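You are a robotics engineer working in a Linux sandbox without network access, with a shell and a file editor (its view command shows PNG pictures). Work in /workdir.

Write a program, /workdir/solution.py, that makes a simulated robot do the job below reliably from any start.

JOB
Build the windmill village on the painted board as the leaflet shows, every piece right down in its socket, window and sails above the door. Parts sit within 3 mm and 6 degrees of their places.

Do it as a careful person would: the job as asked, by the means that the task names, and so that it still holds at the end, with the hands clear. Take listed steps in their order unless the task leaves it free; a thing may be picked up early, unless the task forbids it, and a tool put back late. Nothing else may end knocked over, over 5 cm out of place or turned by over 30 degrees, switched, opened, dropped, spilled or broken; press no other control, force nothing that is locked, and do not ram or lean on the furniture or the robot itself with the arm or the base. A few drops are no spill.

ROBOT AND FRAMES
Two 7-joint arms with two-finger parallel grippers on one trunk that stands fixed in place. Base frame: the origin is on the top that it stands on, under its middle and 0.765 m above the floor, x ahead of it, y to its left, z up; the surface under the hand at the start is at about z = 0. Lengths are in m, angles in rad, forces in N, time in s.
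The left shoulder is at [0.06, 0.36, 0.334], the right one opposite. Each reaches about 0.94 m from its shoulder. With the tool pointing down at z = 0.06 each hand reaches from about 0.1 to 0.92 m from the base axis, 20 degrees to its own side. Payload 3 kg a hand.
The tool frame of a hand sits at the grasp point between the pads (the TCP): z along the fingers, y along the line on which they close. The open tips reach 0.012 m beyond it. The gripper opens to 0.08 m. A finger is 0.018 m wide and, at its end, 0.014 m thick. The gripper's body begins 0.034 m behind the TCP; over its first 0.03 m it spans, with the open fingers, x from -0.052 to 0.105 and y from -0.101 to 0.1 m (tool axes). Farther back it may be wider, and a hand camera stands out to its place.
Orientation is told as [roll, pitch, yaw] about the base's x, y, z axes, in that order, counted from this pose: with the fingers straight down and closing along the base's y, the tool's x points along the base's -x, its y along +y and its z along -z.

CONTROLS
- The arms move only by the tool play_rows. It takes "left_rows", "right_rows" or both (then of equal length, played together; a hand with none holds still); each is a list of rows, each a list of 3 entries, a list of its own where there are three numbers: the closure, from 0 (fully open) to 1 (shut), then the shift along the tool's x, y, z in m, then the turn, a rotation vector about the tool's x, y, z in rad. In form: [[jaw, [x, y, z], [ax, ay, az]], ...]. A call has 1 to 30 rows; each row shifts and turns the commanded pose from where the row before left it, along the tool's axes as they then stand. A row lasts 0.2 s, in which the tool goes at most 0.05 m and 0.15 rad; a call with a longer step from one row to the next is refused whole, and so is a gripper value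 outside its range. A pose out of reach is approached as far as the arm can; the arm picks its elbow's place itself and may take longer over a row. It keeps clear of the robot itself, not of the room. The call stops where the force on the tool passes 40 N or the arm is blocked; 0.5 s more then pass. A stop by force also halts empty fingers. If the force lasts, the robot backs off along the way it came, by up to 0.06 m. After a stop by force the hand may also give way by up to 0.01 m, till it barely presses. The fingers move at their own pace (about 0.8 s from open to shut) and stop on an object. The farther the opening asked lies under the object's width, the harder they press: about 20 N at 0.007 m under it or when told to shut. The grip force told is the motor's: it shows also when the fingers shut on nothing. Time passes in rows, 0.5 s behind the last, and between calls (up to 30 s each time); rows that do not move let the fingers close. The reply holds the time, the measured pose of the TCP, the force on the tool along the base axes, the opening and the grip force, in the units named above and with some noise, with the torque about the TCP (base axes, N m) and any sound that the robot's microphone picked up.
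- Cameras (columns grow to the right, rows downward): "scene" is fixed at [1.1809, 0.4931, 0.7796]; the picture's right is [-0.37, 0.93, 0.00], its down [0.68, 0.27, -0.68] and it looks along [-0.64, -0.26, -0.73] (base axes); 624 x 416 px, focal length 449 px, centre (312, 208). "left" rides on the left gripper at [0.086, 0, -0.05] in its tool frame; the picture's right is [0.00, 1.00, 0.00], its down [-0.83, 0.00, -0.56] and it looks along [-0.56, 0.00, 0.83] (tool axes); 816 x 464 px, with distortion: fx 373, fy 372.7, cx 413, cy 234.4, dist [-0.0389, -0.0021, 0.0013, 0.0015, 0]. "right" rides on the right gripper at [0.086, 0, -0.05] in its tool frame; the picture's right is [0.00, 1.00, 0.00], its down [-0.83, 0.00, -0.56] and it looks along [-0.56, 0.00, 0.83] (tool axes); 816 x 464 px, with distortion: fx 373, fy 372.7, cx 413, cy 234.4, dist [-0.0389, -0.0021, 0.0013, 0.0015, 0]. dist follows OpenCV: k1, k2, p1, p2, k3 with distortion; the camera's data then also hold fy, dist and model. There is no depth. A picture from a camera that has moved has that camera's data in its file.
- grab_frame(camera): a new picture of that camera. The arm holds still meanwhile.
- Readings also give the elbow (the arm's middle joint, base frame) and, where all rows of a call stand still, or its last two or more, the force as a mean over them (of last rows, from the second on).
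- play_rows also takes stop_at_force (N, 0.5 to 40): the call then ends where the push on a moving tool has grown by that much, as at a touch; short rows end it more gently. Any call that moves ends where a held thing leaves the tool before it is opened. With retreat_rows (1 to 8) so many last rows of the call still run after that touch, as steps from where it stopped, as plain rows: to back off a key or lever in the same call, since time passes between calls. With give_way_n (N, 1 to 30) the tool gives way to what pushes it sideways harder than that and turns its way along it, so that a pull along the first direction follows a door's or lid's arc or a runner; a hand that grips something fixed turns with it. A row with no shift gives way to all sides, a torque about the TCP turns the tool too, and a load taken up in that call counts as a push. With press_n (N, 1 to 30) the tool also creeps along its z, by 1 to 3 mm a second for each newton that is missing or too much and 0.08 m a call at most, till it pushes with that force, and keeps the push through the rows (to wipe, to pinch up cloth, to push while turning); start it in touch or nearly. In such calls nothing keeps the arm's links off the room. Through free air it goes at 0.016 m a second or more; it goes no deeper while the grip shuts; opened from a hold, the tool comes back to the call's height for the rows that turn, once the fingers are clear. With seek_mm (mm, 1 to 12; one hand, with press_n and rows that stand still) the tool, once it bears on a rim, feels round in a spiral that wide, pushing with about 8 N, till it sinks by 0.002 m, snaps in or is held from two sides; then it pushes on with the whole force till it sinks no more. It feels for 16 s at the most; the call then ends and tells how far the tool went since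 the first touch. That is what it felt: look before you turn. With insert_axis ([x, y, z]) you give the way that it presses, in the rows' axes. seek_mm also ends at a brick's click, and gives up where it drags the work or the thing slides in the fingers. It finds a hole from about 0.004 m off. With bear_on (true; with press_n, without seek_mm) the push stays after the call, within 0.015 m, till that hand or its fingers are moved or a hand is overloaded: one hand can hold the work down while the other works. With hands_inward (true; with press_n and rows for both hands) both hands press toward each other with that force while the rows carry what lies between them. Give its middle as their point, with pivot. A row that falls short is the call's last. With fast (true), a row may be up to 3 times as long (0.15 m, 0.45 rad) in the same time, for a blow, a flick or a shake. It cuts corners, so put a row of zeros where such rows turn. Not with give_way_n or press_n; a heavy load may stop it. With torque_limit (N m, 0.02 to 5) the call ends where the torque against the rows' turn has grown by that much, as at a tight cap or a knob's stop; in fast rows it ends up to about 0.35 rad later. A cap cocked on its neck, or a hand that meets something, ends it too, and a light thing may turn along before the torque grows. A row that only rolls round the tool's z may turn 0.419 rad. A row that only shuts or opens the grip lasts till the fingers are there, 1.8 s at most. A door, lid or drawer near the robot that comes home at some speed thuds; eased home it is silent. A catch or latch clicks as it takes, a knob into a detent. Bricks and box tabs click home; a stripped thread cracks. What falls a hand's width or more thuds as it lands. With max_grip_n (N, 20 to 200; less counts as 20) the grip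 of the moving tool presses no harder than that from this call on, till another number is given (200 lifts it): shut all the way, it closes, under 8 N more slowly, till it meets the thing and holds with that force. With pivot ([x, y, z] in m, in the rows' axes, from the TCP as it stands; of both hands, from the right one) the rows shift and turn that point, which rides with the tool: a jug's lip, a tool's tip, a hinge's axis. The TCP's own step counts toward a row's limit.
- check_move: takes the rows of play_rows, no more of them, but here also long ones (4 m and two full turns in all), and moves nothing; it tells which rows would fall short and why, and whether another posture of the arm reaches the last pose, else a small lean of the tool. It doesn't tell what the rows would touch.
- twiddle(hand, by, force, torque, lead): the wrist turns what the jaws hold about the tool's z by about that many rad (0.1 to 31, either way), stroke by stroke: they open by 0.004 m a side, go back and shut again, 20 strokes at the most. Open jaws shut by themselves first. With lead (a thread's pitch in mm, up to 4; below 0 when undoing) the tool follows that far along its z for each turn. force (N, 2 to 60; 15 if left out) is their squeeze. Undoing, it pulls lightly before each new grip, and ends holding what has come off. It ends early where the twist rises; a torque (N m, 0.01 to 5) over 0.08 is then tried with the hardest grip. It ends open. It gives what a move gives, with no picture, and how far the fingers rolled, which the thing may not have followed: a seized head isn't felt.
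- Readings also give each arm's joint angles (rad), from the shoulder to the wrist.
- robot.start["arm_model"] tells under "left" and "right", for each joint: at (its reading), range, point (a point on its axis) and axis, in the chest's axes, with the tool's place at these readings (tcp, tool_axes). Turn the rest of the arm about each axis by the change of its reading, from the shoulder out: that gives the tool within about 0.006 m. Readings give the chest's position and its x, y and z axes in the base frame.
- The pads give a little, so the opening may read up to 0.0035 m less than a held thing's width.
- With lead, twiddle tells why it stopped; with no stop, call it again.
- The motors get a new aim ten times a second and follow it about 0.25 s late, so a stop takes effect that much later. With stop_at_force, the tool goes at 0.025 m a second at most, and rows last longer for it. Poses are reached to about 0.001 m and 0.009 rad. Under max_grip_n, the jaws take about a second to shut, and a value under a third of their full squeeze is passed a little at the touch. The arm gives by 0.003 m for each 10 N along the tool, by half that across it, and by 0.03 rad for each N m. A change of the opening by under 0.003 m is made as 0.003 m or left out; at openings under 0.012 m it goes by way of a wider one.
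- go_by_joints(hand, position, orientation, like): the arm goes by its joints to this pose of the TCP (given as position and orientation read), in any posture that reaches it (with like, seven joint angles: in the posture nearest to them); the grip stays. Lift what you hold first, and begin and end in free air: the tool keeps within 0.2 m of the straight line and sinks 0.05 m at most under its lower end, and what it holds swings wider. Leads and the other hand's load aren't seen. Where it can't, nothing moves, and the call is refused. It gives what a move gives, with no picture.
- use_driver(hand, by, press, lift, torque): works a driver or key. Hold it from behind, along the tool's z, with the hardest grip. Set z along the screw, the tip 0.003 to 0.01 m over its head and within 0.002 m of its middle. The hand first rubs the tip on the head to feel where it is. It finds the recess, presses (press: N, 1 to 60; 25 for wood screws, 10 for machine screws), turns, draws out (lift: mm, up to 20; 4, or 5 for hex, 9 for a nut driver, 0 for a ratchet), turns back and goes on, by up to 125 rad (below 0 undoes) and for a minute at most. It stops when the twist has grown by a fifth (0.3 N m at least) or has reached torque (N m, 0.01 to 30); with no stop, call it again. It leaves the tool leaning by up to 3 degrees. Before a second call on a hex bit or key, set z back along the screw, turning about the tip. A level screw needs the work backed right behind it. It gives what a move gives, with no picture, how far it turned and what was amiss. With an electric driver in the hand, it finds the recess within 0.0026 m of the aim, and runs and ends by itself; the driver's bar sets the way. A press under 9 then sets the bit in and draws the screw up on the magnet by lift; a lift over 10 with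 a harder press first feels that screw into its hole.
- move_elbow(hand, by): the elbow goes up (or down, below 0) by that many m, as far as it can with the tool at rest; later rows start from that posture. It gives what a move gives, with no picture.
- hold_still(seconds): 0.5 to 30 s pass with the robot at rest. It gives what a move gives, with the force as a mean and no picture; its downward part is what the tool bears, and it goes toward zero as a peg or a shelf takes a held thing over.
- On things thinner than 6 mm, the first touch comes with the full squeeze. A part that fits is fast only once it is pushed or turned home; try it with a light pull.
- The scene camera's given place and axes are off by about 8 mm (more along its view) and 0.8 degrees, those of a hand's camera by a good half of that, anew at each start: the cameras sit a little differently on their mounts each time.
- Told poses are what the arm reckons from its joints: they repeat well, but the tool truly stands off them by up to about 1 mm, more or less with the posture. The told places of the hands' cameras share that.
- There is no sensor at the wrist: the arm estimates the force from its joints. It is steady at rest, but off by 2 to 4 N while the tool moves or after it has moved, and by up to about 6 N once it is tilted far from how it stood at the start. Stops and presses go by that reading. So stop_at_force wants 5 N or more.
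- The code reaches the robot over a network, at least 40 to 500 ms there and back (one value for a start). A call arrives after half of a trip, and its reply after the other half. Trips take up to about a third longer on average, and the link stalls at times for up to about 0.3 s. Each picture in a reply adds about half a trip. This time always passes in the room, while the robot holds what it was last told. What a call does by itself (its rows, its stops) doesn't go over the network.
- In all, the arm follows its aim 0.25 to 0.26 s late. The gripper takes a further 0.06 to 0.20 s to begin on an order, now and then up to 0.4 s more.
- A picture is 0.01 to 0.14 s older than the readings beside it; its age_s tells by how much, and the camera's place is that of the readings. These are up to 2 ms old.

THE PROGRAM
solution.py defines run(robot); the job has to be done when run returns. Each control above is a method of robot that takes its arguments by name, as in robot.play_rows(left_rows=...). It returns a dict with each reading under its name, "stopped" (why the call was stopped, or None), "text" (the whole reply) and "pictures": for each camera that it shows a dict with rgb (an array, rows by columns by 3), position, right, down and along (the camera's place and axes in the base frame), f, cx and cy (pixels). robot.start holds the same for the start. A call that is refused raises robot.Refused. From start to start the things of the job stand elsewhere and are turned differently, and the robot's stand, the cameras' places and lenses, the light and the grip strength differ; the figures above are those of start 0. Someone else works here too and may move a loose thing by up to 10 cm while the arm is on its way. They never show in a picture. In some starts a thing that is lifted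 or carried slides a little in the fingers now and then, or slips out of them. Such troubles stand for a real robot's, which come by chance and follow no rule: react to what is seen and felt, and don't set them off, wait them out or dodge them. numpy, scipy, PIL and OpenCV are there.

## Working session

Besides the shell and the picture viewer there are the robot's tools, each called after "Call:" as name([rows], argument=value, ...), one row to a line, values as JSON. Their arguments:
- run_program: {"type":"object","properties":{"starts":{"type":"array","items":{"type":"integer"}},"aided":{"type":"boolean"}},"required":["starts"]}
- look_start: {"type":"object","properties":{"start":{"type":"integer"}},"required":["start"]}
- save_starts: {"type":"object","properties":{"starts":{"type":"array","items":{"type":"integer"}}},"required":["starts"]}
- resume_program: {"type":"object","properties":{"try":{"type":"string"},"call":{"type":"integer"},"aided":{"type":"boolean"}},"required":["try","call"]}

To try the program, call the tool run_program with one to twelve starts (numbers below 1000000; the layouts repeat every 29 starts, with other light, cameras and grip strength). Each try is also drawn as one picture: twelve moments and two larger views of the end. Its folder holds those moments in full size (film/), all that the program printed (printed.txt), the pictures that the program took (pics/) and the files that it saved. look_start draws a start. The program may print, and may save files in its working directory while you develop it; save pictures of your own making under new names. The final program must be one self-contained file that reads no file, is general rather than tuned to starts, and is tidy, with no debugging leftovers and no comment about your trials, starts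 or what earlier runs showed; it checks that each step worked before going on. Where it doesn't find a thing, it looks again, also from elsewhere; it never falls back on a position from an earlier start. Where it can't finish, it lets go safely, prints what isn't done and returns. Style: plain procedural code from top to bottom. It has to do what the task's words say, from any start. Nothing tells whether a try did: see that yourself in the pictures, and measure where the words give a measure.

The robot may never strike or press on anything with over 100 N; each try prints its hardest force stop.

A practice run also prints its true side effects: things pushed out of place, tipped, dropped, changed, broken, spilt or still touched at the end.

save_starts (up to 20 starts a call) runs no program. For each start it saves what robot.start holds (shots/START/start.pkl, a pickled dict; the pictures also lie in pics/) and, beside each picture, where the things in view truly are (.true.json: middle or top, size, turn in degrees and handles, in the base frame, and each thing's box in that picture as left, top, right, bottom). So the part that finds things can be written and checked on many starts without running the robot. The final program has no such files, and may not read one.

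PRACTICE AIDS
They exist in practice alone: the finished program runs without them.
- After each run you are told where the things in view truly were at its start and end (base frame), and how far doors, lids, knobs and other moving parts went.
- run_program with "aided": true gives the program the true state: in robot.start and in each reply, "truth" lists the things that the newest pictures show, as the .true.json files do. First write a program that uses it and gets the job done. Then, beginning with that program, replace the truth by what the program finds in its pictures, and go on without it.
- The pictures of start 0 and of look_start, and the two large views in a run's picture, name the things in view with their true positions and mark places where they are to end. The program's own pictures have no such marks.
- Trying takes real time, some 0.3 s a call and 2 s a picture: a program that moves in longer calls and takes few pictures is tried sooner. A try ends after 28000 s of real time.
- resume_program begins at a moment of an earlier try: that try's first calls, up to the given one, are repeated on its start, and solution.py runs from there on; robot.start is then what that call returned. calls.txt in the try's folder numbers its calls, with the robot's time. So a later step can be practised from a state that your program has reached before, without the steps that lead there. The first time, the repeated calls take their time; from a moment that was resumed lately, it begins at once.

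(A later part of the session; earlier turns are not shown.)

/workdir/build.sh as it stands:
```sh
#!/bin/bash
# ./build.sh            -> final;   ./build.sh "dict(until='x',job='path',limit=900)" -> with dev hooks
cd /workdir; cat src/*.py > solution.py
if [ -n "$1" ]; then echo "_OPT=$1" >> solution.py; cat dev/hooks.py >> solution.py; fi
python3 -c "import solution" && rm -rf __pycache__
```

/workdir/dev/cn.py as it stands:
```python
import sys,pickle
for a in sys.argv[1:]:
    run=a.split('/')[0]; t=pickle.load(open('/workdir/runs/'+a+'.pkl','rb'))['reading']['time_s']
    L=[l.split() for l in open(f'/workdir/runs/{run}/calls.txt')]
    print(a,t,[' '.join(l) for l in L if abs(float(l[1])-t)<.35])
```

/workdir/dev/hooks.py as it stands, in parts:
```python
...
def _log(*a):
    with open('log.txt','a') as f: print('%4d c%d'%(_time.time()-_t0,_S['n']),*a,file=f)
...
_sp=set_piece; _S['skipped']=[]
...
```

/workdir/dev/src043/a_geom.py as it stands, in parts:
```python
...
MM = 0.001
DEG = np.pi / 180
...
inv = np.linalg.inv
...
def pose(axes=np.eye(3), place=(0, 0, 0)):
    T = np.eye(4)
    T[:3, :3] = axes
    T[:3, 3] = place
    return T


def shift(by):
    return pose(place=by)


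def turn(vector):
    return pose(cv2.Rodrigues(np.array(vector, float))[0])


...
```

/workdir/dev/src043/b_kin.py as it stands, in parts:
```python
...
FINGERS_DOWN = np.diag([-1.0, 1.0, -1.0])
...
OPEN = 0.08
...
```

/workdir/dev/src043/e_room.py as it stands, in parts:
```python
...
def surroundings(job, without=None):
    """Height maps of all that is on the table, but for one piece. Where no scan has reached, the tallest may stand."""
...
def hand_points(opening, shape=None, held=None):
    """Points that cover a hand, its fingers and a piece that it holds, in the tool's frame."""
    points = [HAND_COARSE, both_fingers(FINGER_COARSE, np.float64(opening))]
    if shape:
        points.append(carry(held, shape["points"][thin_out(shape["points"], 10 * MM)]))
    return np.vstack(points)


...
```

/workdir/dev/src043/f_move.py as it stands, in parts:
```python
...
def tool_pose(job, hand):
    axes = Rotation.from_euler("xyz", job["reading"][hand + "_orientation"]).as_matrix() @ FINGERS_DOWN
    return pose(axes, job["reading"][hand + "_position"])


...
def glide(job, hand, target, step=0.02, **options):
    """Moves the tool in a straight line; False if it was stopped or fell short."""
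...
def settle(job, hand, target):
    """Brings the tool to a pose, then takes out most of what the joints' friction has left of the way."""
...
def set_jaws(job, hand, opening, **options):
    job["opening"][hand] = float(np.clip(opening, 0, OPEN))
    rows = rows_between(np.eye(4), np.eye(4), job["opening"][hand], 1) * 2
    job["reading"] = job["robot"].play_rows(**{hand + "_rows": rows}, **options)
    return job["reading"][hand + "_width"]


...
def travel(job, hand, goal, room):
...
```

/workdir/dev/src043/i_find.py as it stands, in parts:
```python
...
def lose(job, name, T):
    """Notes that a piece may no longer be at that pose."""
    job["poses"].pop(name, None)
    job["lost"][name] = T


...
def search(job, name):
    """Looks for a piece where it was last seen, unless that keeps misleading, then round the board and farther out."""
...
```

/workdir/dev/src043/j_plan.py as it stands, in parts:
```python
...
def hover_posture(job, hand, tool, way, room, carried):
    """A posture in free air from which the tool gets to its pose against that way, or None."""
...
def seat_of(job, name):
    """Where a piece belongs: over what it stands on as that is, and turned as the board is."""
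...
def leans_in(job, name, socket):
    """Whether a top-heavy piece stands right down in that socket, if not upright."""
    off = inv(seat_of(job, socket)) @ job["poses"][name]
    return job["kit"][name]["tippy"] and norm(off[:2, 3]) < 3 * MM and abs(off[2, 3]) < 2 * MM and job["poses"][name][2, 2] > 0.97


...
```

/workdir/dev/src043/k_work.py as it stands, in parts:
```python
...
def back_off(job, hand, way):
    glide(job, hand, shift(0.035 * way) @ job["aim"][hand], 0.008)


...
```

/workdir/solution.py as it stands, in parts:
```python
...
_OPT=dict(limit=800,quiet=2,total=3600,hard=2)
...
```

```bash
cd /workdir && cat dev/x2.py; grep -n -A14 "def well_roof" src/c_models.py; cat src/c_pieces.py; grep -n -A32 "^def glide" src/f_move.py; grep -n -A16 "^def set_jaws" src/f_move.py;  grep -n -A16 "^def settle(" src/f_move.py
```

```text
def _truth(job):
    r=job['robot'].grab_frame(camera='left')
    return [x for x in (r['truth'] if isinstance(r['truth'],list) else r['truth']['things']) if x['name']=='well roof'][0]
def _setup(job):
    job['reading']=job['robot'].hold_still(seconds=.5); job['aim']={h:tool_pose(job,h) for h in HANDS}
    job['opening']['left']=job['reading']['left_width']
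    for n in ('sail cross',): job['poses'][n]=seat_of(job,n)
    job['seated']=set(job['kit'])-{'well roof'}
def build(job):
    _setup(job);name='well roof';hand='left';sh=job['kit'][name]
    look_closely(job,hand,name)
    plan=approach(job,hand,name,True);hold=sh['grasps'][plan['grasp']]
    seat=seat_of(job,name);up=seat@plan['spin'];T=job['poses'][name]
    glide(job, hand, shift(Z * (Z @ (job["aim"][hand] - T @ hold)[:3, 3])) @ T @ hold)
    glide(job, hand, T @ hold, 0.005, stop_at_force=9)
    for rep in range(14):
      out=[]
      for stage,dz in _OPT['modes']:
        settle(job,hand,T@hold); w=set_jaws(job,hand,0)
        held=inv(tool_pose(job,hand))@T
        settle(job,hand,shift(Z*dz*MM)@up@inv(held))
        t0=None
        if stage is not None: w1=set_jaws(job,hand,w+stage*MM)
        else: w1=0
        set_jaws(job,hand,w+.012)
        t=_truth(job);side=np.sign(t['centre'][1]-seat[1,3])*(t['tilt']>5)
        T=seat@shift(Z*4*MM)@turn(X*side*9.5*DEG)@shift(-Z*4*MM)@plan['spin']
        out.append("%s %.1f"%({0:"ok ",1:"FWD",-1:"BCK"}[side],w1*1000))
      _log(' | '.join(out))
    raise _Done()
101:def well_roof():
102-    solids = [solid([(x, y, z) for x in (-29, 29) for y, z in ((-15, 55), (15, 55), (15, 60.6), (0, 68.4), (-15, 60.6))], "wood"),
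103-              solid(lathe([(2.8, -22), (2.8, 22)], 10)[:, ::-1] + (0, 0, 45), "bark")]
104-    for side in (-1, 1):
105-        leg = np.vstack([box((-3, 3), (-3, 3), (1, 55)), box((-2.2, 2.2), (-2.2, 2.2), (0,))])
106-        tiles = [(x, side * y, z) for x in (-29, 29) for y, z in ((0, 68.4), (0, 71.5), (16, 63.2), (15, 60.6))]
107-        solids += [solid(leg + (25 * side, 0, 0), "wood"), solid(tiles, "tile")]
108-    return solids
109-
110-
111-def stone_bridge():
112-    xs = (-30, -18, -16, -12, -6, 0, 6, 12, 16, 18, 30)
113-    under = {x: 9 + 11 * np.sqrt(max(0, 1 - (x / 18) ** 2)) for x in xs}
114-    deck = {x: 27 - 9 * (x / 30) ** 2 for x in xs}
115-    solids = []
ASKEW = 6


def round_pinches(*rings):
    """Pinches (middle, closing direction, width, cost) all round a piece, from (height, width, cost)."""
    return [((0, 0, z), turns(2, a * DEG) @ X, width, cost) for z, width, cost in rings for a in range(0, 180, 15)]


def flat_pinches(*pinches):
    """These pinches, and as a last resort the same with the jaws askew, which turn the piece as they close."""
    askew = [(middle, across, width / np.cos(skew) + 20 * np.tan(skew), cost + ASKEW * skew / 0.26, twist)
             for middle, across, width, cost in pinches for skew in (0.26, 0.52)
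             for twist in carry(inv(turned_up(across)), lathe([(skew, 0)], 4))]
    return list(pinches) + [pinch for pinch in askew if pinch[2] < 70]


LEANS = np.array([turn(X * 90 * DEG) @ turn(Y * a * DEG) @ shift(Z * reach * MM)
                  for a in np.arange(0, 360, 7.5) for reach in (4, 0, -3, -6, -8.5)])
LEAN_COSTS = np.resize((0.1, 0, 0.1, 0.4, 1), len(LEANS))


def grasps_of(nips, across, width, cost, twist=np.zeros(3)):
    """The ways to pinch with these points on the pads: the tool's poses in the piece, open and shut, widths and costs."""
    stack, extras = np.vstack([inv(turned_up(side * across)) @ LEANS for side in (1, -1)]), np.tile(LEAN_COSTS, 2)
    nips = np.atleast_2d(nips) * MM
    at = shift(nips.mean(0))
    on_pads = (carry(inv(at @ stack), nips)[..., 2] < 10.3 * MM).all(1)
    return at @ turn(twist) @ stack[on_pads], at @ stack[on_pads], np.full(on_pads.sum(), width * MM), cost + extras[on_pads]


def closes_cleanly(shape, grasps, widths):
    """Whether the closing fingers stay off all of a piece but what they are to pinch."""
    corner = shape["corners"].min(0) - 3 * MM
    size = ((shape["corners"].max(0) - corner) / MM).astype(int) + 4
    cells = corner + (np.indices(size).reshape(3, -1).T + 0.5) * MM
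    taken = np.isfinite(shape["tree"].query(cells, distance_upper_bound=1.3 * MM)[0]).reshape(size)
    clean = []
    for k in range(0, len(grasps), 500):
        points = carry(grasps[k:k + 500], both_fingers(FINGER_FINE, widths[k:k + 500] + 6 * MM))
        at = np.clip(((points - corner) / MM).astype(int), 0, size - 1)
        clean.append(~taken[at[..., 0], at[..., 1], at[..., 2]].any(1))
    return np.concatenate(clean)


UPS = cKDTree(np.vstack([sphere(3000), np.eye(3), -np.eye(3)]))


def tumbling(solids, hull):
    """For each direction that may point up in a piece, its centre's height and the direction it tips over to."""
    bulk = np.array([ConvexHull(body["corners"]).volume for body in solids])
    centre = bulk @ np.array([body["corners"].mean(0) for body in solids]) / bulk.sum()
    heights = ((centre - hull) @ UPS.data.T).max(0)
    near = UPS.query(UPS.data, 19)[1]
    lower = near[np.arange(UPS.n), (heights[near] + 0.1 * MM * (np.arange(19) > 0)).argmin(1)]
    for _ in range(8):
        lower = lower[lower]
    return heights, lower


def comes_to_rest(shape, up):
    return UPS.data[shape["rest"][UPS.query(up)[1]]]


def settled(shape, T):
    """The pose that a piece falls into when it is let go on level ground."""
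    middle = carry(T, shape["middle"])
    fallen = shift(middle) @ turned_up(T[:3, :3] @ comes_to_rest(shape, T[2, :3])) @ shift(-middle) @ T
    return shift(Z * (carry(T, shape["hull"])[:, 2].min() - carry(fallen, shape["hull"])[:, 2].min())) @ fallen


def piece(solids, mouth, alike, pinches, on=None, depth=8.7, mark=None):
    """A piece with what it stands on, its socket's mouth and depth, and in how many turns it looks alike."""
    shape = shape_of(solids)
    mouth = mouth if np.ndim(mouth) == 2 else shift(np.array(mouth) * MM)
    shape.update(on=on, seat=mouth @ shift(-Z * depth * MM), depth=depth * MM, alike=alike, mark=mark,
                 hull=shape["corners"][ConvexHull(shape["corners"]).vertices])
    shape["ragged"] = any(body["colour"] in (COLOURS["cypress"], COLOURS["olive"]) for body in solids)
    grasps, grips, widths, costs = (np.concatenate(column) for column in zip(*(grasps_of(*pinch) for pinch in pinches)))
    clean = closes_cleanly(shape, grasps, widths)
    shape.update(grasps=grasps[clean], grips=grips[clean], widths=widths[clean], costs=costs[clean])
    shape["heights"], shape["rest"] = tumbling(solids, shape["hull"])
    shape["tippy"] = np.ptp(shape["hull"][shape["hull"][:, 2] < 0.1 * MM, 1]) < 8 * MM
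    return shape


TREES = ("tall cypress", "short cypress", "olive tree")


def build_kit():
    """The pieces in the leaflet's order."""
    return {
        "tower foot": piece(tower_foot(), (-45, 40, 0), 1, round_pinches((47, 55, 0), (14, 58, 2)), mark="blue"),
        "tower top": piece(tower_top(), (0, 0, 60), 1, round_pinches((39, 53, 0), (16, 54, 2)), "tower foot", 8, "blue"),
        "mill roof": piece(mill_roof(), (0, 0, 50), 1, round_pinches((13.5, 57, 0)), "tower top", 8, "wood"),
        "tall cypress": piece(cypress(125), (22, 68, 0), ROUND,
                              round_pinches((35, 26, 1), (52, 26, 0), (72, 25, 0.2), (92, 21, 0.5), (108, 18, 2.5))),
        "short cypress": piece(cypress(85), (-103, 66, 0), ROUND,
                               round_pinches((28, 26, 1), (40, 26, 0), (50, 25, 0.1), (60, 23, 0.5), (70, 20, 2.5))),
        "olive tree": piece(olive_tree(), (95, 50, 0), ROUND, round_pinches((51, 49, 0), (9, 8, 1))),
        "sail cross": piece(sail_cross(), AXLE_MOUTH, 4, [((0, 0, 41), across, 16, 0) for across in (X, Y)]
                            + round_pinches((41, 16, 4), (9, 7, 3)), "mill roof", 23),
        "stone well": piece(stone_well(), (-83, -48, 0), ROUND, round_pinches((28, 34, 0), (8, 32, 2))),
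        "well roof": piece(well_roof(), (-83, -48, 0), 2,
                           flat_pinches(((0, 0, 59), Y, 31, 1.5), ((0, -8, 60), X, 58, 1.5), ((0, 8, 60), X, 58, 1.5))
                           + [((0, 0, 62), X, 58, 0), ((-25, 0, 28), X, 6, 4), ((25, 0, 28), X, 6, 4)]),
        "stone bridge": piece(stone_bridge(), (58, -45, 0), 2,
                              flat_pinches(((0, 0, 25), Y, 24, 0), ((-19, 0, 20), Y, 24, 1.5), ((19, 0, 20), Y, 24, 1.5))
                              + [((0, 0, z), X, 60, 3) for z in (11, 19)] + [((0, y, 25), Z, 12.5, 5) for y in (-6, 6)]),
        "donkey": piece(clay_donkey(), (-11, -50, 0), 1,
                        flat_pinches(((-2.8, 0, 37), Y, 23, 0), ((-15, 0, 7), Y, 19.4, 1.5), ((5, 0, 7), Y, 19.4, 1.5))
                        + [((0, 0, 6), X, 46, 1), ((20, 0, 47), Y, 8, 4)]
                        + [(((-19, 0, 34), (29, 0, z)), X, 49, 2) for z in (42, 46)])}


15:def glide(job, hand, target, step=0.02, **options):
16-    """Moves the tool in a straight line; False if it was stopped or fell short."""
17-    rows = rows_between(job["aim"][hand], target, job["opening"][hand], step)
18-    for first in range(0, len(rows), 30):
19-        job["reading"] = job["robot"].play_rows(**{hand + "_rows": rows[first:first + 30]}, **options)
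20-        if job["reading"]["stopped"]:
21-            break
22-    got = tool_pose(job, hand)
23-    arrived = not job["reading"]["stopped"] and norm(got[:3, 3] - target[:3, 3]) < 5 * MM
24-    way = unit(target[:3, 3] - job["aim"][hand][:3, 3])
25-    on_line = shift(way * (way @ (got[:3, 3] - target[:3, 3]))) @ target
26-    astray = norm(on_line[:3, 3] - got[:3, 3]) > 3 * MM or norm(turn_of(inv(got) @ target)) > 0.03
27-    job["aim"][hand] = target if arrived else got if astray else on_line
28-    return arrived
29-
30-
31-def verdict_on(job, hand, target):
32-    """What the robot says of a straight move to a pose, without making it."""
33-    change = inv(job["aim"][hand]) @ target
34-    row = [1 - job["opening"][hand] / OPEN, change[:3, 3].tolist(), turn_of(change).tolist()]
35-    return job["robot"].check_move(**{hand + "_rows": [row]})["text"]
36-
37-
38-def settle(job, hand, target):
39-    """Brings the tool to a pose, then takes out most of what the joints' friction has left of the way."""
40-    arrived = glide(job, hand, target, 0.01)
41-    for _ in range(3):
42-        miss = target[:3, 3] - tool_pose(job, hand)[:3, 3]
43-        beyond = shift(0.6 * miss) @ job["aim"][hand]
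44-        if not arrived or norm(miss) < 0.45 * MM or norm((beyond - tool_pose(job, hand))[:3, 3]) > 3.5 * MM:
45-            break
46-        arrived = glide(job, hand, beyond)
47-    return arrived
50:def set_jaws(job, hand, opening, **options):
51-    job["opening"][hand] = float(np.clip(opening, 0, OPEN))
52-    rows = rows_between(np.eye(4), np.eye(4), job["opening"][hand], 1) * 2
53-    job["reading"] = job["robot"].play_rows(**{hand + "_rows": rows}, **options)
54-    return job["reading"][hand + "_width"]
55-
56-
57-def holding(job):
58-    held = job["held"]
59-    return job["reading"][held["hand"] + "_width"] > max(1.5 * MM, held["width"] - 12 * MM)
60-
61-
62-def go_to(job, hand, joints):
63-    """One move by the joints; False if it was stopped."""
64-    T = tool_at(hand, joints)
65-    angles = Rotation.from_matrix(T[:3, :3] @ FINGERS_DOWN).as_euler("xyz")
66-    job["reading"] = job["robot"].go_by_joints(hand=hand, position=T[:3, 3].tolist(), orientation=angles.tolist(),
38:def settle(job, hand, target):
39-    """Brings the tool to a pose, then takes out most of what the joints' friction has left of the way."""
40-    arrived = glide(job, hand, target, 0.01)
41-    for _ in range(3):
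42-        miss = target[:3, 3] - tool_pose(job, hand)[:3, 3]
43-        beyond = shift(0.6 * miss) @ job["aim"][hand]
44-        if not arrived or norm(miss) < 0.45 * MM or norm((beyond - tool_pose(job, hand))[:3, 3]) > 3.5 * MM:
45-            break
46-        arrived = glide(job, hand, beyond)
47-    return arrived
48-
49-
50-def set_jaws(job, hand, opening, **options):
51-    job["opening"][hand] = float(np.clip(opening, 0, OPEN))
52-    rows = rows_between(np.eye(4), np.eye(4), job["opening"][hand], 1) * 2
53-    job["reading"] = job["robot"].play_rows(**{hand + "_rows": rows}, **options)
54-    return job["reading"][hand + "_width"]
```

```bash
cd /workdir && tail -16 runs/042_start93/log.txt | cut -c1-150 | head -8; grep -a _OPT= runs/042_start93/solution.py | head -1;  grep -a "plan " runs/042_start93/log.txt; for s in 118 125 127 129 130 167 194 355; do echo $s $(grep -a " w 5[4-9]\.[0-9]$" runs/043_start$s/log.txt | tail -1 | sed 's/.* w //'); done; cat shots/0/pics/*scene.true.json 2>/dev/null | head -c 600; grep -n -A12 "^def roomy_opening" src/*.py; grep -n "PLAY.*=" src/*.py | head -3
```

```text
  15 c1012   plan l well roof w 58 at [ 0.  -3.8 64.2] tilts 55 45
  80 c1054 FWD 58.0 | ok  58.9 | FWD 58.0 | FWD 58.0 | ok  58.0
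 143 c1091 ok  58.0 | BCK 58.9 | FWD 58.0 | ok  58.0 | BCK 58.0
 209 c1136 BCK 58.0 | ok  58.9 | FWD 58.0 | ok  58.0 | ok  58.0
 271 c1179 FWD 58.0 | ok  58.9 | ok  58.0 | BCK 58.0 | ok  58.1
 340 c1227 BCK 58.1 | ok  58.9 | BCK 58.0 | BCK 58.0 | BCK 58.1
 405 c1273 BCK 58.1 | FWD 58.9 | FWD 58.1 | ok  58.0 | ok  58.0
 482 c1328 FWD 58.0 | ok  58.9 | FWD 58.0 | BCK 58.0 | ok  58.1
_OPT=dict(limit=2000,quiet=.5,total=3300,job='/workdir/runs/037_start93/job1005.pkl',exp='x2.py',modes=[(0,.4),(.7,.4),(0,-.4),(-.4,.4),(0,1.3)])
  15 c1012   plan l well roof w 58 at [ 0.  -3.8 64.2] tilts 55 45
118
125 59.2
127 59.6
129 54.6
130 58.1
167
194
355
{"time_s": 0.0, "things": [{"name": "painted village board", "centre": [0.549, 0.183, 0.01], "size": [0.25, 0.19, 0.019], "yaw": 180.0, "tilt": 0, "foot_top_z": [0.0, 0.019], "box": [231, 176, 347, 277]}, {"name": "mill tower foot", "centre": [0.751, 0.413, 0.038], "size": [0.058, 0.068, 0.06], "yaw": -145.0, "tilt": 0, "foot_top_z": [0.008, 0.068], "box": [339, 302, 376, 345]}, {"name": "mill tower top", "centre": [0.858, 0.391, 0.033], "size": [0.055, 0.055, 0.05], "yaw": 109.0, "tilt": 0, "foot_top_z": [0.008, 0.058], "box": [309, 351, 341, 391]}, {"name": "well roof", "centre": [0.849, 0.2src/j_plan.py:12:def roomy_opening(room, tool, width):
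src/j_plan.py-13-    """The opening with as much play as the things beside the fingers allow."""
src/j_plan.py-14-    choices = openings(tool, width, np.linspace(PLAY, LEAST_PLAY, 8))
src/j_plan.py-15-    clear = above(room["fine"], 1, carry(tool, both_fingers(FINGER_FINE, choices))).min(1) > 0
src/j_plan.py-16-    return choices[clear.argmax() if clear.any() else -1]
src/j_plan.py-17-
src/j_plan.py-18-
src/j_plan.py-19-def lowest_over(heights, layer, tools, points):
src/j_plan.py-20-    """For each tool pose, the least height of its points over a layer of a height map."""
src/j_plan.py-21-    parts = [above(heights, layer, carry(tools[k:k + 200], points if points.ndim == 2 else points[k:k + 200])).min(1)
src/j_plan.py-22-             for k in range(0, len(tools), 200)]
src/j_plan.py-23-    return np.concatenate([np.zeros(0)] + parts)
src/j_plan.py-24-
src/j_plan.py:3:PLAY = 13 * MM
src/j_plan.py:4:LEAST_PLAY = 5 * MM
```

```bash
cd /workdir && n=$(python3 dev/cn.py 043_start129/job1184); echo $n; sed -n '1275,1310p' runs/043_start129/calls.txt | cut -c1-200
```

```text
043_start129/job1184 1847.9 ['1198 1847.9 s hold_still', '1199 1848.2 s grab_frame']
1275 1950.2 s grab_frame
1276 1951.4 s play_rows
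1277 1954.1 s play_rows
1278 1955.1 s play_rows
1279 1956.0 s play_rows
1280 1957.0 s play_rows
1281 1957.9 s play_rows
1282 1959.2 s hold_still
1283 1959.4 s grab_frame
1284 1961.6 s play_rows
1285 1962.8 s play_rows
1286 1963.8 s play_rows
1287 1964.7 s play_rows
1288 1965.7 s play_rows
1289 1967.6 s play_rows
1290 1969.0 s play_rows
1291 1970.7 s play_rows
1292 1972.4 s play_rows
1293 1973.7 s go_by_joints
1294 1974.9 s hold_still
1295 1975.2 s grab_frame
1296 1978.1 s go_by_joints
1297 1980.0 s go_by_joints
1298 1981.2 s hold_still
1299 1981.5 s grab_frame
1300 1984.8 s play_rows
1301 1987.2 s go_by_joints
1302 1989.9 s go_by_joints
1303 1990.2 s check_move
1304 1991.4 s hold_still
1305 1991.6 s grab_frame
1306 1992.8 s play_rows
1307 1997.7 s play_rows
1308 1998.6 s play_rows
1309 1999.6 s play_rows
1310 2000.5 s play_rows
```

```bash
cd /workdir && cat src/j_plan.py; sed -n 1,14p src/f_move.py; grep -n -A8 "^def carried_points" src/*.py
```

```text
# ---------------------------------------------------------------- choosing a grip

PLAY = 13 * MM
LEAST_PLAY = 5 * MM


def openings(tools, widths, play=PLAY):
    """How far to open the jaws round a piece: wider where they close on a slope."""
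    return np.minimum(OPEN, widths + play + 0.07 * abs(tools[..., 2, 1]))


def roomy_opening(room, tool, width):
    """The opening with as much play as the things beside the fingers allow."""
    choices = openings(tool, width, np.linspace(PLAY, LEAST_PLAY, 8))
    clear = above(room["fine"], 1, carry(tool, both_fingers(FINGER_FINE, choices))).min(1) > 0
    return choices[clear.argmax() if clear.any() else -1]


def lowest_over(heights, layer, tools, points):
    """For each tool pose, the least height of its points over a layer of a height map."""
    parts = [above(heights, layer, carry(tools[k:k + 200], points if points.ndim == 2 else points[k:k + 200])).min(1)
             for k in range(0, len(tools), 200)]
    return np.concatenate([np.zeros(0)] + parts)


def clears_piece(shape, up, chosen):
    """Those of the chosen grasps that the open hand can take and leave along a direction in the piece."""
    lying = turned_up(up)
    heights = relief(carry(lying, np.vstack([shape["points"], shape["corners"]])), MM, (1, 4), floor=-1)
    chosen = chosen[shape["grasps"][chosen, :3, 2] @ up < -0.2]
    for points in (HAND_COARSE, HAND_FINE):
        chosen = chosen[lowest_over(heights, 1, lying @ shape["grasps"][chosen], points) > 2.5 * MM]
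    fingers = both_fingers(FINGER_FINE, openings(lying @ shape["grasps"][chosen], shape["widths"][chosen]) - 4 * MM)
    return chosen[lowest_over(heights, 0, lying @ shape["grasps"][chosen], fingers) > 0.7 * MM]


def crowding(job, hand, room, tools, widths):
    """A cost for how near the hand comes to other things at these poses; infinite where it would touch."""
    costs = np.zeros(len(tools))
    narrow, wide = openings(tools, widths, LEAST_PLAY), openings(tools, widths)
    closest = (1, 3) if job["tight"] else (2, 5)
    tests = [(FINGER_COARSE, narrow, 0, 1.2, np.inf), (HAND_COARSE, None, *closest, np.inf),
             (FINGER_FINE, widths, 0, 1, np.inf), (FINGER_FINE, narrow, 0, 1.2, np.inf),
             (HAND_FINE, None, *closest, np.inf), (FINGER_FINE, narrow, 1, 1.2, 10), (FINGER_FINE, wide, 1, 1.2, 1),
             (FINGER_COARSE, wide, 2, 3, 0.7), (HAND_COARSE, None, 3, 12, 1)]
    tests += [(HAND_DENSE, None, 1, 3, np.inf), (HAND_DENSE, None, 1, 6, 3), (HAND_FINE, None, 2, 3, 3)] * job["tight"]
    for points, jaws, layer, margin, cost in tests:
        free = np.flatnonzero(np.isfinite(costs))
        if jaws is not None:
            points = both_fingers(points, jaws[free])
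        costs[free[lowest_over(room["fine"], layer, tools[free], points) < margin * MM]] += cost
    free = np.flatnonzero(np.isfinite(costs))
    gaps = gap_to_robot(job, hand, carry(tools[free], HAND_COARSE[::6])).min(1, initial=1)
    costs[free] += np.where(gaps > 0.015, np.clip(2 - gaps / 0.025, 0, 2), np.inf)
    return costs


def awkwardness(hand, tools):
    """The strain of the easiest posture for each tool pose; infinite out of reach."""
    costs = np.full(len(tools), np.inf)
    index, joints = postures(hand, tools, 60)
    np.minimum.at(costs, index, strain(joints))
    return costs


def stance_costs(job, hand, room, tools, widths):
    costs = crowding(job, hand, room, tools, widths) + 2 * np.arccos(np.clip(-tools[:, 2, 2], -1, 1)) ** 2
    for failed in job["failed"]:
        unlike = (abs(tools - failed)[:, :3] / (0.3, 0.3, 0.3, 0.02)).max((1, 2))
        costs += 3 * (unlike < 1) + 8 * (unlike < 0.3)
    costs[costs > (np.inf if job["tight"] else 20)] = np.inf
    free = np.isfinite(costs)
    costs[free] += awkwardness(hand, tools[free])
    return costs


def hover_posture(job, hand, tool, way, room, carried):
    """A posture in free air from which the tool gets to its pose against that way, or None."""
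    there = best_posture(job, hand, tool[None], [0], room, gap=0.012)
    backed = np.array([shift(way * min(d, 0.05) + Z * max(0, d - 0.05)) @ tool for d in np.arange(0.03, 0.26, 0.01)])
    if there is None or above(room["fine"], 1, carry(backed[:3], HAND_COARSE)).min() < 3 * MM:
        return None
    hover = backed[in_free_air(shift(-5 * MM * Z) @ backed, room, carried)][:1]
    found = best_posture(job, hand, hover, [0], room, there[1], gap=0.012)
    if found is None or abs(found[1] - there[1]).max() > 0.9:
        return None
    if reach_to(nearer_hand(tool[:3, 3]), tool[:3, 3]) < 0.3:
        if any("no clear posture" in verdict_on(job, hand, target) for target in (tool, hover[0])):
            return None
    return found[1]


def middle_of(job, name):
    return carry(job["poses"][name], job["kit"][name]["middle"])


def seat_of(job, name):
    """Where a piece belongs: over what it stands on as that is, and turned as the board is."""
    shape = job["kit"][name]
    if shape["on"] is None:
        return job["board"] @ shape["seat"]
    seat = job["poses"][shape["on"]] @ shape["seat"]
    return pose(job["board"][:3, :3], seat[:3, 3]) if shape["mark"] else seat


def rider_on(job, name):
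    """The piece that sits in this one's socket, or None."""
    for other, T in job["poses"].items():
        if job["kit"][other]["on"] == name and norm((T - seat_of(job, other))[:3, 3]) < 0.015:
            return other
    return None


def axis_out(job, name):
    """The direction in which a piece lifts off: along its axis where it may stand in a hole."""
    T, seat = job["poses"][name], seat_of(job, name)
    if norm(T[:3, 3] - seat[:3, 3]) < 0.015 and T[:3, 2] @ seat[:3, 2] > 0.95:
        return seat[:3, 2]
    return T[:3, 2] if np.cos(12 * DEG) < T[2, 2] < np.cos(3 * DEG) else Z


def way_out(job, name, tool):
    """The hand's way out with a piece; next to a pedestal it slants away, in the plane of the pads."""
    middle, across = middle_of(job, name), tool[:3, 1]
    outward = (middle - SHOULDER[nearer_hand(middle)]) * (1, 1, 0)
    if norm(outward) > 0.155:
        return axis_out(job, name)
    return unit(Z + 0.7 * (outward - across * (across @ outward)) / norm(outward))


def pick_costs(job, hand, name, slack=0):
    """The cost of each grasp on a piece as it lies, with the things round it taken as lower by a slack."""
    shape, T = job["kit"][name], shift(slack * Z) @ job["poses"][name]
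    costs = np.full(len(shape["grasps"]), np.inf)
    chosen = clears_piece(shape, axis_out(job, name) @ T[:3, :3], np.arange(len(costs)))
    costs[chosen] = stance_costs(job, hand, surroundings(job, name), T @ shape["grasps"][chosen], shape["widths"][chosen])
    return costs + shape["costs"]


def pick_posture(job, hand, name, grasp, room):
    shape = job["kit"][name]
    tool = job["poses"][name] @ shape["grasps"][grasp]
    open_hand = hand_points(openings(tool, shape["widths"][grasp]))
    return hover_posture(job, hand, tool, way_out(job, name, tool), room, open_hand)


def spins_of(shape):
    return np.array([turn(Z * 2 * np.pi * k / shape["alike"]) for k in range(shape["alike"])])


def leans_in(job, name, socket):
    """Whether a top-heavy piece stands right down in that socket, if not upright."""
    off = inv(seat_of(job, socket)) @ job["poses"][name]
    return job["kit"][name]["tippy"] and norm(off[:2, 3]) < 3 * MM and abs(off[2, 3]) < 2 * MM and job["poses"][name][2, 2] > 0.97


def plan_seating(job, hand, name, socket, at_pick):
    """A grasp that serves both where the piece lies and in a socket, with the piece's spin there; or None."""
    shape, seat = job["kit"][name], seat_of(job, socket)
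    room, whole = surroundings(job, name), surroundings(job)
    chosen = clears_piece(shape, Z, np.flatnonzero(np.isfinite(at_pick) & (shape["costs"] < ASKEW)))
    spins, leaning = spins_of(shape), leans_in(job, name, socket)
    if leaning:
        spins = spins[[norm(seat @ spins - job["poses"][name], axis=(1, 2)).argmin()]]
    spin, grasp = (grid.ravel() for grid in np.meshgrid(np.arange(len(spins)), chosen))
    spun = spins[spin] @ shape["grasps"][grasp]
    _, first, same = np.unique((spun + 1e-7).round(4).reshape(-1, 16) + 0, axis=0, return_index=True, return_inverse=True)
    at_seat = stance_costs(job, hand, room, seat @ spun[first], shape["widths"][grasp[first]])
    if shape["mark"]:
        at_seat += 1.5 * (1 + spun[first, 1, 0])
    costs = at_pick[grasp] + at_seat[same]
    for _ in range(80):
        if not np.isfinite(costs).any():
            break
        k = costs.argmin()
        load = hand_points(shape["widths"][grasp[k]], shape, inv(shape["grasps"][grasp[k]]))
        joints = pick_posture(job, hand, name, grasp[k], whole)
        if joints is None:
            at_pick[grasp[k]] = costs[grasp == grasp[k]] = np.inf
        elif hover_posture(job, hand, seat @ spun[k], seat[:3, 2], room, load) is None:
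            costs[same == same[k]] = np.inf
        else:
            return {"grasp": grasp[k], "joints": joints, "socket": socket, "spin": spins[spin[k]], "leaning": leaning}
    return None


def builder(job):
    return nearer_hand(job["board"][:3, 3])


def builder_alone(job):
    """The job as it stands once the other arm has folded up."""
    return dict(job, reading={**job["reading"], HANDS[builder(job) == "left"] + "_joint angles": FOLDED})


def builder_reaches(job, spot, room):
    tools = np.array([shift(spot + 0.03 * Z) @ turn(Z * a * DEG) @ pose(FINGERS_DOWN) for a in range(0, 360, 45)])
    return best_posture(builder_alone(job), builder(job), tools, np.zeros(len(tools)), room, gap=0.035) is not None


def free_spots(job, hand, room, radius):
    """Places on the bare table with that much room round them, but for low rims; the handiest first."""
    spots = carry(job["board"], box(np.arange(-0.5, 0.5, 0.01), np.arange(-0.4, 0.3, 0.01), (0,))) * (1, 1, 0)
    tops = room["fine"]["layers"][0].max(2)
    things = (room["fine"]["corner"] + np.argwhere(tops > height) * room["fine"]["cell"] for height in (6 * MM, 0.02, 0.06))
    ground, space, elbow_room = (cKDTree(points).query(spots[:, :2], [12])[0][:, 0] for points in things)
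    seen = np.vstack([job["clutter"], carry(job["board"], BOARD_POINTS)])[:, :2]
    ways = lathe([(1, 0)], 24)[:, :2]
    inside = (np.percentile(seen @ ways.T, 99.5, axis=0) - spots[:, :2] @ ways.T).min(1)
    costs = (norm(spots - job["board"][:3, 3], axis=1) - 3 * np.minimum(ground, 0.11) - 2 * np.minimum(inside, 0.12)
             - 3 * np.minimum(elbow_room, 0.18) + 0.1 * (ground < radius))
    for side in (hand, builder(job)):
        reach = norm(spots[:, :2] - SHOULDER[side][:2], axis=1)
        costs += 2 * np.maximum(0, abs(reach - 0.5) - 0.13) + 10 * np.maximum(0, reach - 0.81)
    kept = []
    for k in np.argsort(costs):
        roomy = ground[k] > min(radius, 0.05) and space[k] > radius and inside[k] > 0.06
        if roomy and all(norm(spots[k] - other) > 0.065 for other in kept):
            kept.append(spots[k])
    return list(itertools.islice((spot for spot in kept if hand == builder(job) or builder_reaches(job, spot, room)), 8))


def ways_to_lay(shape, grasps, at_pick):
    """Poses on the table that the hand can give a piece: (grasps, poses, costs), cheap where it ends upright."""
    leans = np.array([pose(FINGERS_DOWN) @ turn(Y * a * DEG) for a in np.arange(-75, 76, 7.5)])
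    lean, grasp = (grid.ravel() for grid in np.meshgrid(np.arange(len(leans)), np.flatnonzero(np.isfinite(at_pick))))
    laid = leans[lean] @ inv(grasps[grasp])
    lowest = (laid[:, 2, :3] @ shape["hull"].T).min(1) + laid[:, 2, 3]
    laid[:, :3, 3] -= np.c_[carry(laid, shape["middle"][None])[:, 0, :2], lowest]
    under_hand = np.minimum(carry(leans, HAND_FINE)[..., 2].min(1) - 8 * MM,
                            carry(leans, FINGER_FINE)[..., 2].min(1) - 3 * MM)
    up = UPS.query(laid[:, 2, :3])[1]
    rest = shape["rest"][up]
    tipping = np.arccos(np.clip((laid[:, 2, :3] * UPS.data[rest]).sum(1), -1, 1))
    costs = (at_pick[grasp] + 2 * np.arccos(-leans[lean, 2, 2]) ** 2 + 12 * np.arccos(UPS.data[rest, 2])
             + 5 * tipping + 150 * (shape["heights"][up] - shape["heights"][rest]))
    return grasp, laid, np.where(under_hand[lean] < lowest, np.inf, costs)


def resting_plans(job, hand, name, grasps, widths, at_pick):
    """Yields ways to lay the piece on a free spot with one of these grasps, the most nearly upright first."""
    shape, joints = job["kit"][name], None
    room, whole = surroundings(job, name), surroundings(job)
    spots = free_spots(job, hand, room, shape["radius"] + 5 * MM)
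    if not spots or not np.isfinite(at_pick).any():
        return
    grasp, laid, costs = ways_to_lay(shape, grasps, at_pick)
    places = np.array([shift(spot) @ turn(Z * a * DEG) for spot in spots for a in range(0, 360, 30)])
    for _ in range(150):
        k = costs.argmin()
        if np.isinf(costs[k]):
            break
        costs[k] = np.inf
        if not job["held"]:
            if not len(clears_piece(dict(shape, grasps=grasps), laid[k, 2, :3], grasp[k:k + 1])):
                continue
            joints = pick_posture(job, hand, name, grasp[k], whole)
            if joints is None:
                costs[grasp == grasp[k]] = np.inf
                continue
        poses, held = places @ laid[k], grasps[grasp[k]]
        there = stance_costs(job, hand, room, poses @ held, np.full(len(poses), widths[grasp[k]]))
        there += np.arange(len(poses)) // 12 * 0.2 + job["chance"].random(len(poses))
        there += 5 * (lowest_over(room["fine"], 1, poses, shape["hull"]) < -4 * MM)
        load = hand_points(widths[grasp[k]], shape, inv(held))
        for n in np.argsort(there)[:20]:
            if np.isfinite(there[n]) and hover_posture(job, hand, poses[n] @ held, Z, room, load) is not None:
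                yield {"grasp": grasp[k], "joints": joints, "socket": None, "pose": poses[n], "leaning": False}


def plan_to_socket(job, hand, name, at_pick):
    """A plan that takes a piece to its seat, or a lying tree to a free hole where it can be gripped anew; or None."""
    spare = [tree for tree in TREES if name in TREES and tree != name and tree not in job["seated"]]
    for socket in [name] + spare * int(job["poses"][name][2, 2] < 0.9):
        plan = plan_seating(job, hand, name, socket, at_pick)
        if plan:
            return plan
    return None


def leads_on(job, name, T):
    """Whether a piece that is laid down at this pose could be taken to a socket from there."""
    later = dict(builder_alone(job), poses={**job["poses"], name: settled(job["kit"][name], T)})
    return plan_to_socket(later, builder(job), name, pick_costs(later, builder(job), name)) is not None


def plan_move(job, hand, name, seating=True):
    """The next move for a piece: into a socket, else to where it can be gripped anew; or None.

    The margins round the hand are cut down only where nothing else leads on."""
    shape, aside = job["kit"][name], None
    for slack in (0, 2.5 * MM):
        for trial in (job, dict(job, tight=True)):
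            at_pick = pick_costs(trial, hand, name, slack)
            plan = seating and name not in job["unmarked"] and plan_to_socket(trial, hand, name, at_pick)
            if plan:
                return plan
            for plan in itertools.islice(resting_plans(trial, hand, name, shape["grips"], shape["widths"], at_pick), 40):
                if leads_on(trial, name, plan["pose"]):
                    return plan
                aside = aside or plan
        if aside:
            break
    return aside


# ---------------------------------------------------------------- moving the arms and taking pictures

def tool_pose(job, hand):
    axes = Rotation.from_euler("xyz", job["reading"][hand + "_orientation"]).as_matrix() @ FINGERS_DOWN
    return pose(axes, job["reading"][hand + "_position"])


def rows_between(start, end, opening, step):
    twist, way = turn_of(inv(start) @ end), end[:3, 3] - start[:3, 3]
    count = max(1, int(np.ceil(max(norm(way) / step, norm(twist) / 0.1))))
    return [[float(1 - opening / OPEN), ((start @ turn(twist * k / count))[:3, :3].T @ way / count).tolist(),
             (twist / count).tolist()] for k in range(count)]


src/e_room.py:107:def carried_points(job, hand):
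src/e_room.py-108-    held = job["held"]
src/e_room.py-109-    load = (job["kit"][held["name"]], held["pose"]) if held and held["hand"] == hand else ()
src/e_room.py-110-    return hand_points(job["reading"][hand + "_width"], *load)
src/e_room.py-111-
src/e_room.py-112-
src/e_room.py-113-def in_free_air(tools, room, carried):
src/e_room.py-114-    return above(room["fine"], 3, carry(tools, carried)).min(-1) > 0.012
src/e_room.py-115-
```

```bash
cd /workdir && cat > dev/x3.py <<'E'
def _truth(job):
    r=job['robot'].grab_frame(camera='left')
    return [x for x in (r['truth'] if isinstance(r['truth'],list) else r['truth']['things']) if x['name']=='well roof'][0]
def build(job):
    global TRIES
    TRIES=1;name='well roof';hand='left';sh=job['kit'][name];rng=np.random.default_rng(int(_time.time()*1000)%100000)
    search(job,'tower foot')
    def ensure():
        for _ in range(5):
            _S['t']=_time.time()+5000
            if name in job['poses'] and leans_in(job,name,name): return
            _sp(job,name)
    ensure()
    while True:
        seat=seat_of(job,name);base=shift(seat[:3,3])
        kind=rng.choice(_OPT['kinds']);tilt=rng.choice(_OPT['tilts']);reach=rng.choice(_OPT['reaches'])
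        yaw,z,width={'gable':(-90,62,58),'diag':(-61,60,66),'eaves':(0,59,32),'low':(-90,50,58)}[kind]
        hold=shift(Z*z*MM)@turn(Z*yaw*DEG)@pose(FINGERS_DOWN)@turn(-Y*tilt*DEG*(kind!='eaves'))@shift(Z*reach*MM)
        def now():
            t=_truth(job);side=np.sign(t['centre'][1]-seat[1,3])*(t['tilt']>5)
            return base@shift(Z*4*MM)@turn(-X*side*9.5*DEG)@shift(-Z*(4-.4*abs(side))*MM),side,t
        room=surroundings(job)
        set_jaws(job,hand,min(OPEN,width*MM+.02))
        joints=hover_posture(job,hand,base@hold,Z,room,hand_points(OPEN))
        if joints is None or not travel(job,hand,joints,room): _log('cannot',kind,tilt); continue
        T,side,t=now()
        glide(job, hand, shift(Z * (Z @ (job["aim"][hand] - T @ hold)[:3, 3])) @ T @ hold)
        glide(job, hand, T @ hold, 0.01)
        for rep in range(5):
            mode=rng.choice(_OPT['modes']);dz=rng.choice(_OPT['dzs']);dy=rng.choice([-.5,0,.5])
            glide(job,hand,T@hold,.01); w=set_jaws(job,hand,0)
            settle(job,hand,shift((0,dy*MM,dz*MM))@base@inv(T)@tool_pose(job,hand))
            ws=[]
            for s in {'one':[],'two':[w+.0007],'abs':[width*MM+.0006],'abs2':[width*MM+.0016],'multi':list(w+np.array([-2,-1,0,1,2,3,4,5])*MM)}[mode]: ws.append(round(set_jaws(job,hand,s)*1000,1))
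            set_jaws(job,hand,width*MM+.013)
            was=side;T,side,t=now()
            _log('TRIAL',kind,tilt,reach,mode,dz,dy,int(was),int(side),t['tilt'],round(w*1000,1),ws)
            if t['tilt']>15 or abs(t['centre'][2]-.046)>.003: break
        back_off(job,hand,Z); job['poses'][name]=T
        if t['tilt']>15 or abs(t['centre'][2]-.046)>.003: job['seated'].discard(name); lose(job,name,T); ensure()
E
./build.sh "dict(limit=9000,quiet=2,total=2100,hard=2,exp='x3.py',kinds=['gable','gable','diag','diag','eaves'],tilts=[0,15,30,45],reaches=[4,0,-6],modes=['one','two','abs','abs2','multi'],dzs=[-.4,.3,1.5])"
```

```text
(no output)
```

Call:
run_program(starts=[129,127,130,118], aided=true)

```text
start 129: the program ran to its end; ended at 2035 s after 1633 calls; force stops 1, the hardest at 50 N; side effects: none; picture: runs/044_start129/film.png
truly, at the start (base frame, m): painted village board middle [0.549, 0.183, 0.01], turned -180.0 degrees; mill tower foot middle [0.755, 0.406, 0.038], turned -142.0 degrees; mill tower top middle [0.86, 0.369, 0.033], turned 35.0 degrees; well roof middle [0.771, 0.221, 0.046], turned -177.0 degrees; mill roof middle [0.759, 0.307, 0.034], turned -117.0 degrees; sail cross middle [0.317, 0.326, 0.03], turned 179.0 degrees; tall cypress middle [0.35, 0.208, 0.071], turned 179.0 degrees; stone well middle [0.621, 0.334, 0.016], turned -172.0 degrees; stone bridge middle [0.239, 0.43, 0.024], turned -166.0 degrees; little olive tree middle [0.265, 0.118, 0.034], turned -139.0 degrees; clay donkey middle [0.34, 0.437, 0.037], turned 164.0 degrees; short cypress middle [0.844, 0.204, 0.02], turned 44.0 degrees; windmill leaflet middle [0.52, -0.036, 0.133], turned 178.0 degrees; village piece tray middle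 [0.282, 0.319, 0.014], turned 179.0 degrees; flower bunch middle [0.926, -0.019, 0.254], turned 90.0 degrees
truly, at the end (base frame, m): painted village board middle [0.549, 0.183, 0.01], turned 180.0 degrees; mill tower foot middle [0.755, 0.406, 0.038], turned -142.0 degrees; mill tower top middle [0.86, 0.369, 0.033], turned 35.0 degrees; well roof middle [0.632, 0.231, 0.046], turned 180.0 degrees; mill roof middle [0.759, 0.307, 0.034], turned -117.0 degrees; sail cross middle [0.317, 0.326, 0.03], turned 179.0 degrees; tall cypress middle [0.35, 0.208, 0.071], turned 179.0 degrees; stone well middle [0.619, 0.338, 0.016], turned -175.0 degrees; stone bridge middle [0.239, 0.43, 0.024], turned -166.0 degrees; clay donkey middle [0.34, 0.437, 0.037], turned 164.0 degrees; short cypress middle [0.844, 0.204, 0.02], turned 44.0 degrees; village piece tray middle [0.827, 0.314, 0.012], turned -177.0 degrees; windmill leaflet middle [0.52, -0.036, 0.133], turned 178.0 degrees; village piece tray middle [0.282, 0.319, 0.014], turned 179.0 degrees; flower jug middle [0.946, -0.001, 0.101], turned 40.0 degrees; flower bunch middle [0.926, -0.019, 0.254], turned 90.0 degrees

start 127: the program ran to its end; ended at 2072 s after 1701 calls; force stops 0; side effects: none; picture: runs/044_start127/film.png
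truly, at the start (base frame, m): painted village board middle [0.549, 0.183, 0.01], turned 180.0 degrees; mill tower foot middle [0.618, 0.38, 0.03], turned 22.0 degrees; mill tower top middle [0.862, 0.346, 0.033], turned 3.0 degrees; well roof middle [0.731, 0.265, 0.023], turned 92.0 degrees; mill roof middle [0.774, 0.377, 0.034], turned -156.0 degrees; sail cross middle [0.23, 0.297, 0.03], turned -27.0 degrees; tall cypress middle [0.35, 0.208, 0.071], turned 179.0 degrees; stone well middle [0.789, 0.27, 0.024], turned 68.0 degrees; stone bridge middle [0.246, 0.463, 0.02], turned -121.0 degrees; little olive tree middle [0.201, 0.117, 0.034], turned 110.0 degrees; clay donkey middle [0.34, 0.437, 0.037], turned 164.0 degrees; short cypress middle [0.864, 0.243, 0.02], turned -99.0 degrees; windmill leaflet middle [0.554, -0.057, 0.133], turned 172.0 degrees; village piece tray middle [0.282, 0.319, 0.014], turned 179.0 degrees; flower bunch middle [0.926, -0.019, 0.254], turned 90.0 degrees; village piece tray middle [0.822, 0.307, 0.012], turned 179.0 degrees
truly, at the end (base frame, m): painted village board middle [0.55, 0.182, 0.01], turned 180.0 degrees; mill tower foot middle [0.617, 0.384, 0.03], turned 22.0 degrees; mill tower top middle [0.862, 0.346, 0.033], turned 3.0 degrees; well roof middle [0.633, 0.225, 0.045], turned 0.0 degrees; mill roof middle [0.774, 0.377, 0.034], turned -156.0 degrees; sail cross middle [0.23, 0.297, 0.03], turned -27.0 degrees; stone well middle [0.789, 0.27, 0.024], turned 68.0 degrees; stone bridge middle [0.246, 0.463, 0.02], turned -121.0 degrees; clay donkey middle [0.34, 0.437, 0.037], turned 164.0 degrees; short cypress middle [0.864, 0.243, 0.02], turned -99.0 degrees; village piece tray middle [0.822, 0.307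, 0.012], turned 179.0 degrees; windmill leaflet middle [0.554, -0.057, 0.133], turned 172.0 degrees; village piece tray middle [0.282, 0.319, 0.014], turned 179.0 degrees; flower jug middle [0.946, -0.001, 0.101], turned 40.0 degrees; flower bunch middle [0.926, -0.019, 0.254], turned 90.0 degrees

start 130: the program ran to its end; ended at 2037 s after 1718 calls; force stops 1, the hardest at 54 N; side effects: none; picture: runs/044_start130/film.png
truly, at the start (base frame, m): painted village board middle [0.549, 0.183, 0.01], turned -180.0 degrees; mill tower foot middle [0.756, 0.405, 0.038], turned -146.0 degrees; mill tower top middle [0.873, 0.383, 0.033], turned -37.0 degrees; well roof middle [0.795, 0.21, 0.027], turned 118.0 degrees; mill roof middle [0.754, 0.305, 0.034], turned -121.0 degrees; sail cross middle [0.256, 0.318, 0.03], turned 97.0 degrees; tall cypress middle [0.35, 0.208, 0.071], turned 179.0 degrees; stone well middle [0.619, 0.365, 0.016], turned -13.0 degrees; stone bridge middle [0.239, 0.43, 0.024], turned -166.0 degrees; little olive tree middle [0.271, 0.163, 0.034], turned -15.0 degrees; clay donkey middle [0.371, 0.306, 0.037], turned -111.0 degrees; short cypress middle [0.85, 0.217, 0.051], turned 179.0 degrees; windmill leaflet middle [0.53, -0.07, 0.133], turned 174.0 degrees; village piece tray middle [0.282, 0.319, 0.014], turned 179.0 degrees; flower bunch middle [0.926, -0.019, 0.254], turned 90.0 degrees
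truly, at the end (base frame, m): painted village board middle [0.549, 0.183, 0.01], turned 180.0 degrees; mill tower foot middle [0.756, 0.405, 0.038], turned -146.0 degrees; mill tower top middle [0.873, 0.383, 0.033], turned -37.0 degrees; well roof middle [0.632, 0.236, 0.045], turned 180.0 degrees; mill roof middle [0.754, 0.305, 0.034], turned -121.0 degrees; sail cross middle [0.256, 0.318, 0.03], turned 97.0 degrees; tall cypress middle [0.35, 0.208, 0.071], turned 179.0 degrees; stone well middle [0.62, 0.377, 0.016], turned -14.0 degrees; stone bridge middle [0.239, 0.43, 0.024], turned -166.0 degrees; short cypress middle [0.85, 0.217, 0.051], turned 179.0 degrees; village piece tray middle [0.822, 0.307, 0.012], turned 179.0 degrees; windmill leaflet middle [0.53, -0.07, 0.133], turned 174.0 degrees; village piece tray middle [0.282, 0.319, 0.014], turned 179.0 degrees; flower jug middle [0.946, -0.001, 0.101], turned 40.0 degrees; flower bunch middle [0.926, -0.019, 0.254], turned 90.0 degrees

start 118: the program ran to its end; ended at 2073 s after 1556 calls; force stops 2, the hardest at 48 N; side effects: none; picture: runs/044_start118/film.png
truly, at the start (base frame, m): painted village board middle [0.549, 0.183, 0.01], turned -180.0 degrees; mill tower foot middle [0.769, 0.417, 0.038], turned -24.0 degrees; mill tower top middle [0.633, 0.372, 0.025], turned 49.0 degrees; well roof middle [0.864, 0.433, 0.023], turned -4.0 degrees; mill roof middle [0.767, 0.293, 0.034], turned 133.0 degrees; sail cross middle [0.304, 0.335, 0.03], turned 177.0 degrees; tall cypress middle [0.332, 0.215, 0.071], turned 177.0 degrees; stone well middle [0.873, 0.363, 0.024], turned -9.0 degrees; stone bridge middle [0.214, 0.424, 0.024], turned -90.0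 degrees; little olive tree middle [0.244, 0.161, 0.034], turned -6.0 degrees; clay donkey middle [0.332, 0.445, 0.037], turned 162.0 degrees; short cypress middle [0.868, 0.221, 0.051], turned 180.0 degrees; windmill leaflet middle [0.552, -0.051, 0.133], turned 179.0 degrees; flower bunch middle [0.926, -0.019, 0.254], turned 90.0 degrees; village piece tray middle [0.269, 0.329, 0.014], turned 177.0 degrees; flower jug middle [0.946, -0.001, 0.101], turned 40.0 degrees
truly, at the end (base frame, m): painted village board middle [0.549, 0.183, 0.01], turned 180.0 degrees; mill tower foot middle [0.769, 0.417, 0.038], turned -24.0 degrees; mill tower top middle [0.63, 0.382, 0.025], turned 49.0 degrees; well roof middle [0.631, 0.226, 0.045], turned 0.0 degrees; mill roof middle [0.767, 0.293, 0.034], turned 133.0 degrees; sail cross middle [0.304, 0.335, 0.03], turned 177.0 degrees; stone well middle [0.873, 0.363, 0.024], turned -9.0 degrees; stone bridge middle [0.214, 0.424, 0.024], turned -90.0 degrees; little olive tree middle [0.244, 0.161, 0.034], turned -6.0 degrees; clay donkey middle [0.332, 0.445, 0.037], turned 162.0 degrees; short cypress middle [0.868, 0.221, 0.051], turned 180.0 degrees; village piece tray middle [0.838, 0.311, 0.012], turned 180.0 degrees; windmill leaflet middle [0.552, -0.051, 0.133], turned 179.0 degrees; flower jug middle [0.946, -0.001, 0.101], turned 40.0 degrees; village piece tray middle [0.269, 0.329, 0.014], turned 177.0 degrees; flower bunch middle [0.926, -0.019, 0.254], turned 90.0 degrees
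```

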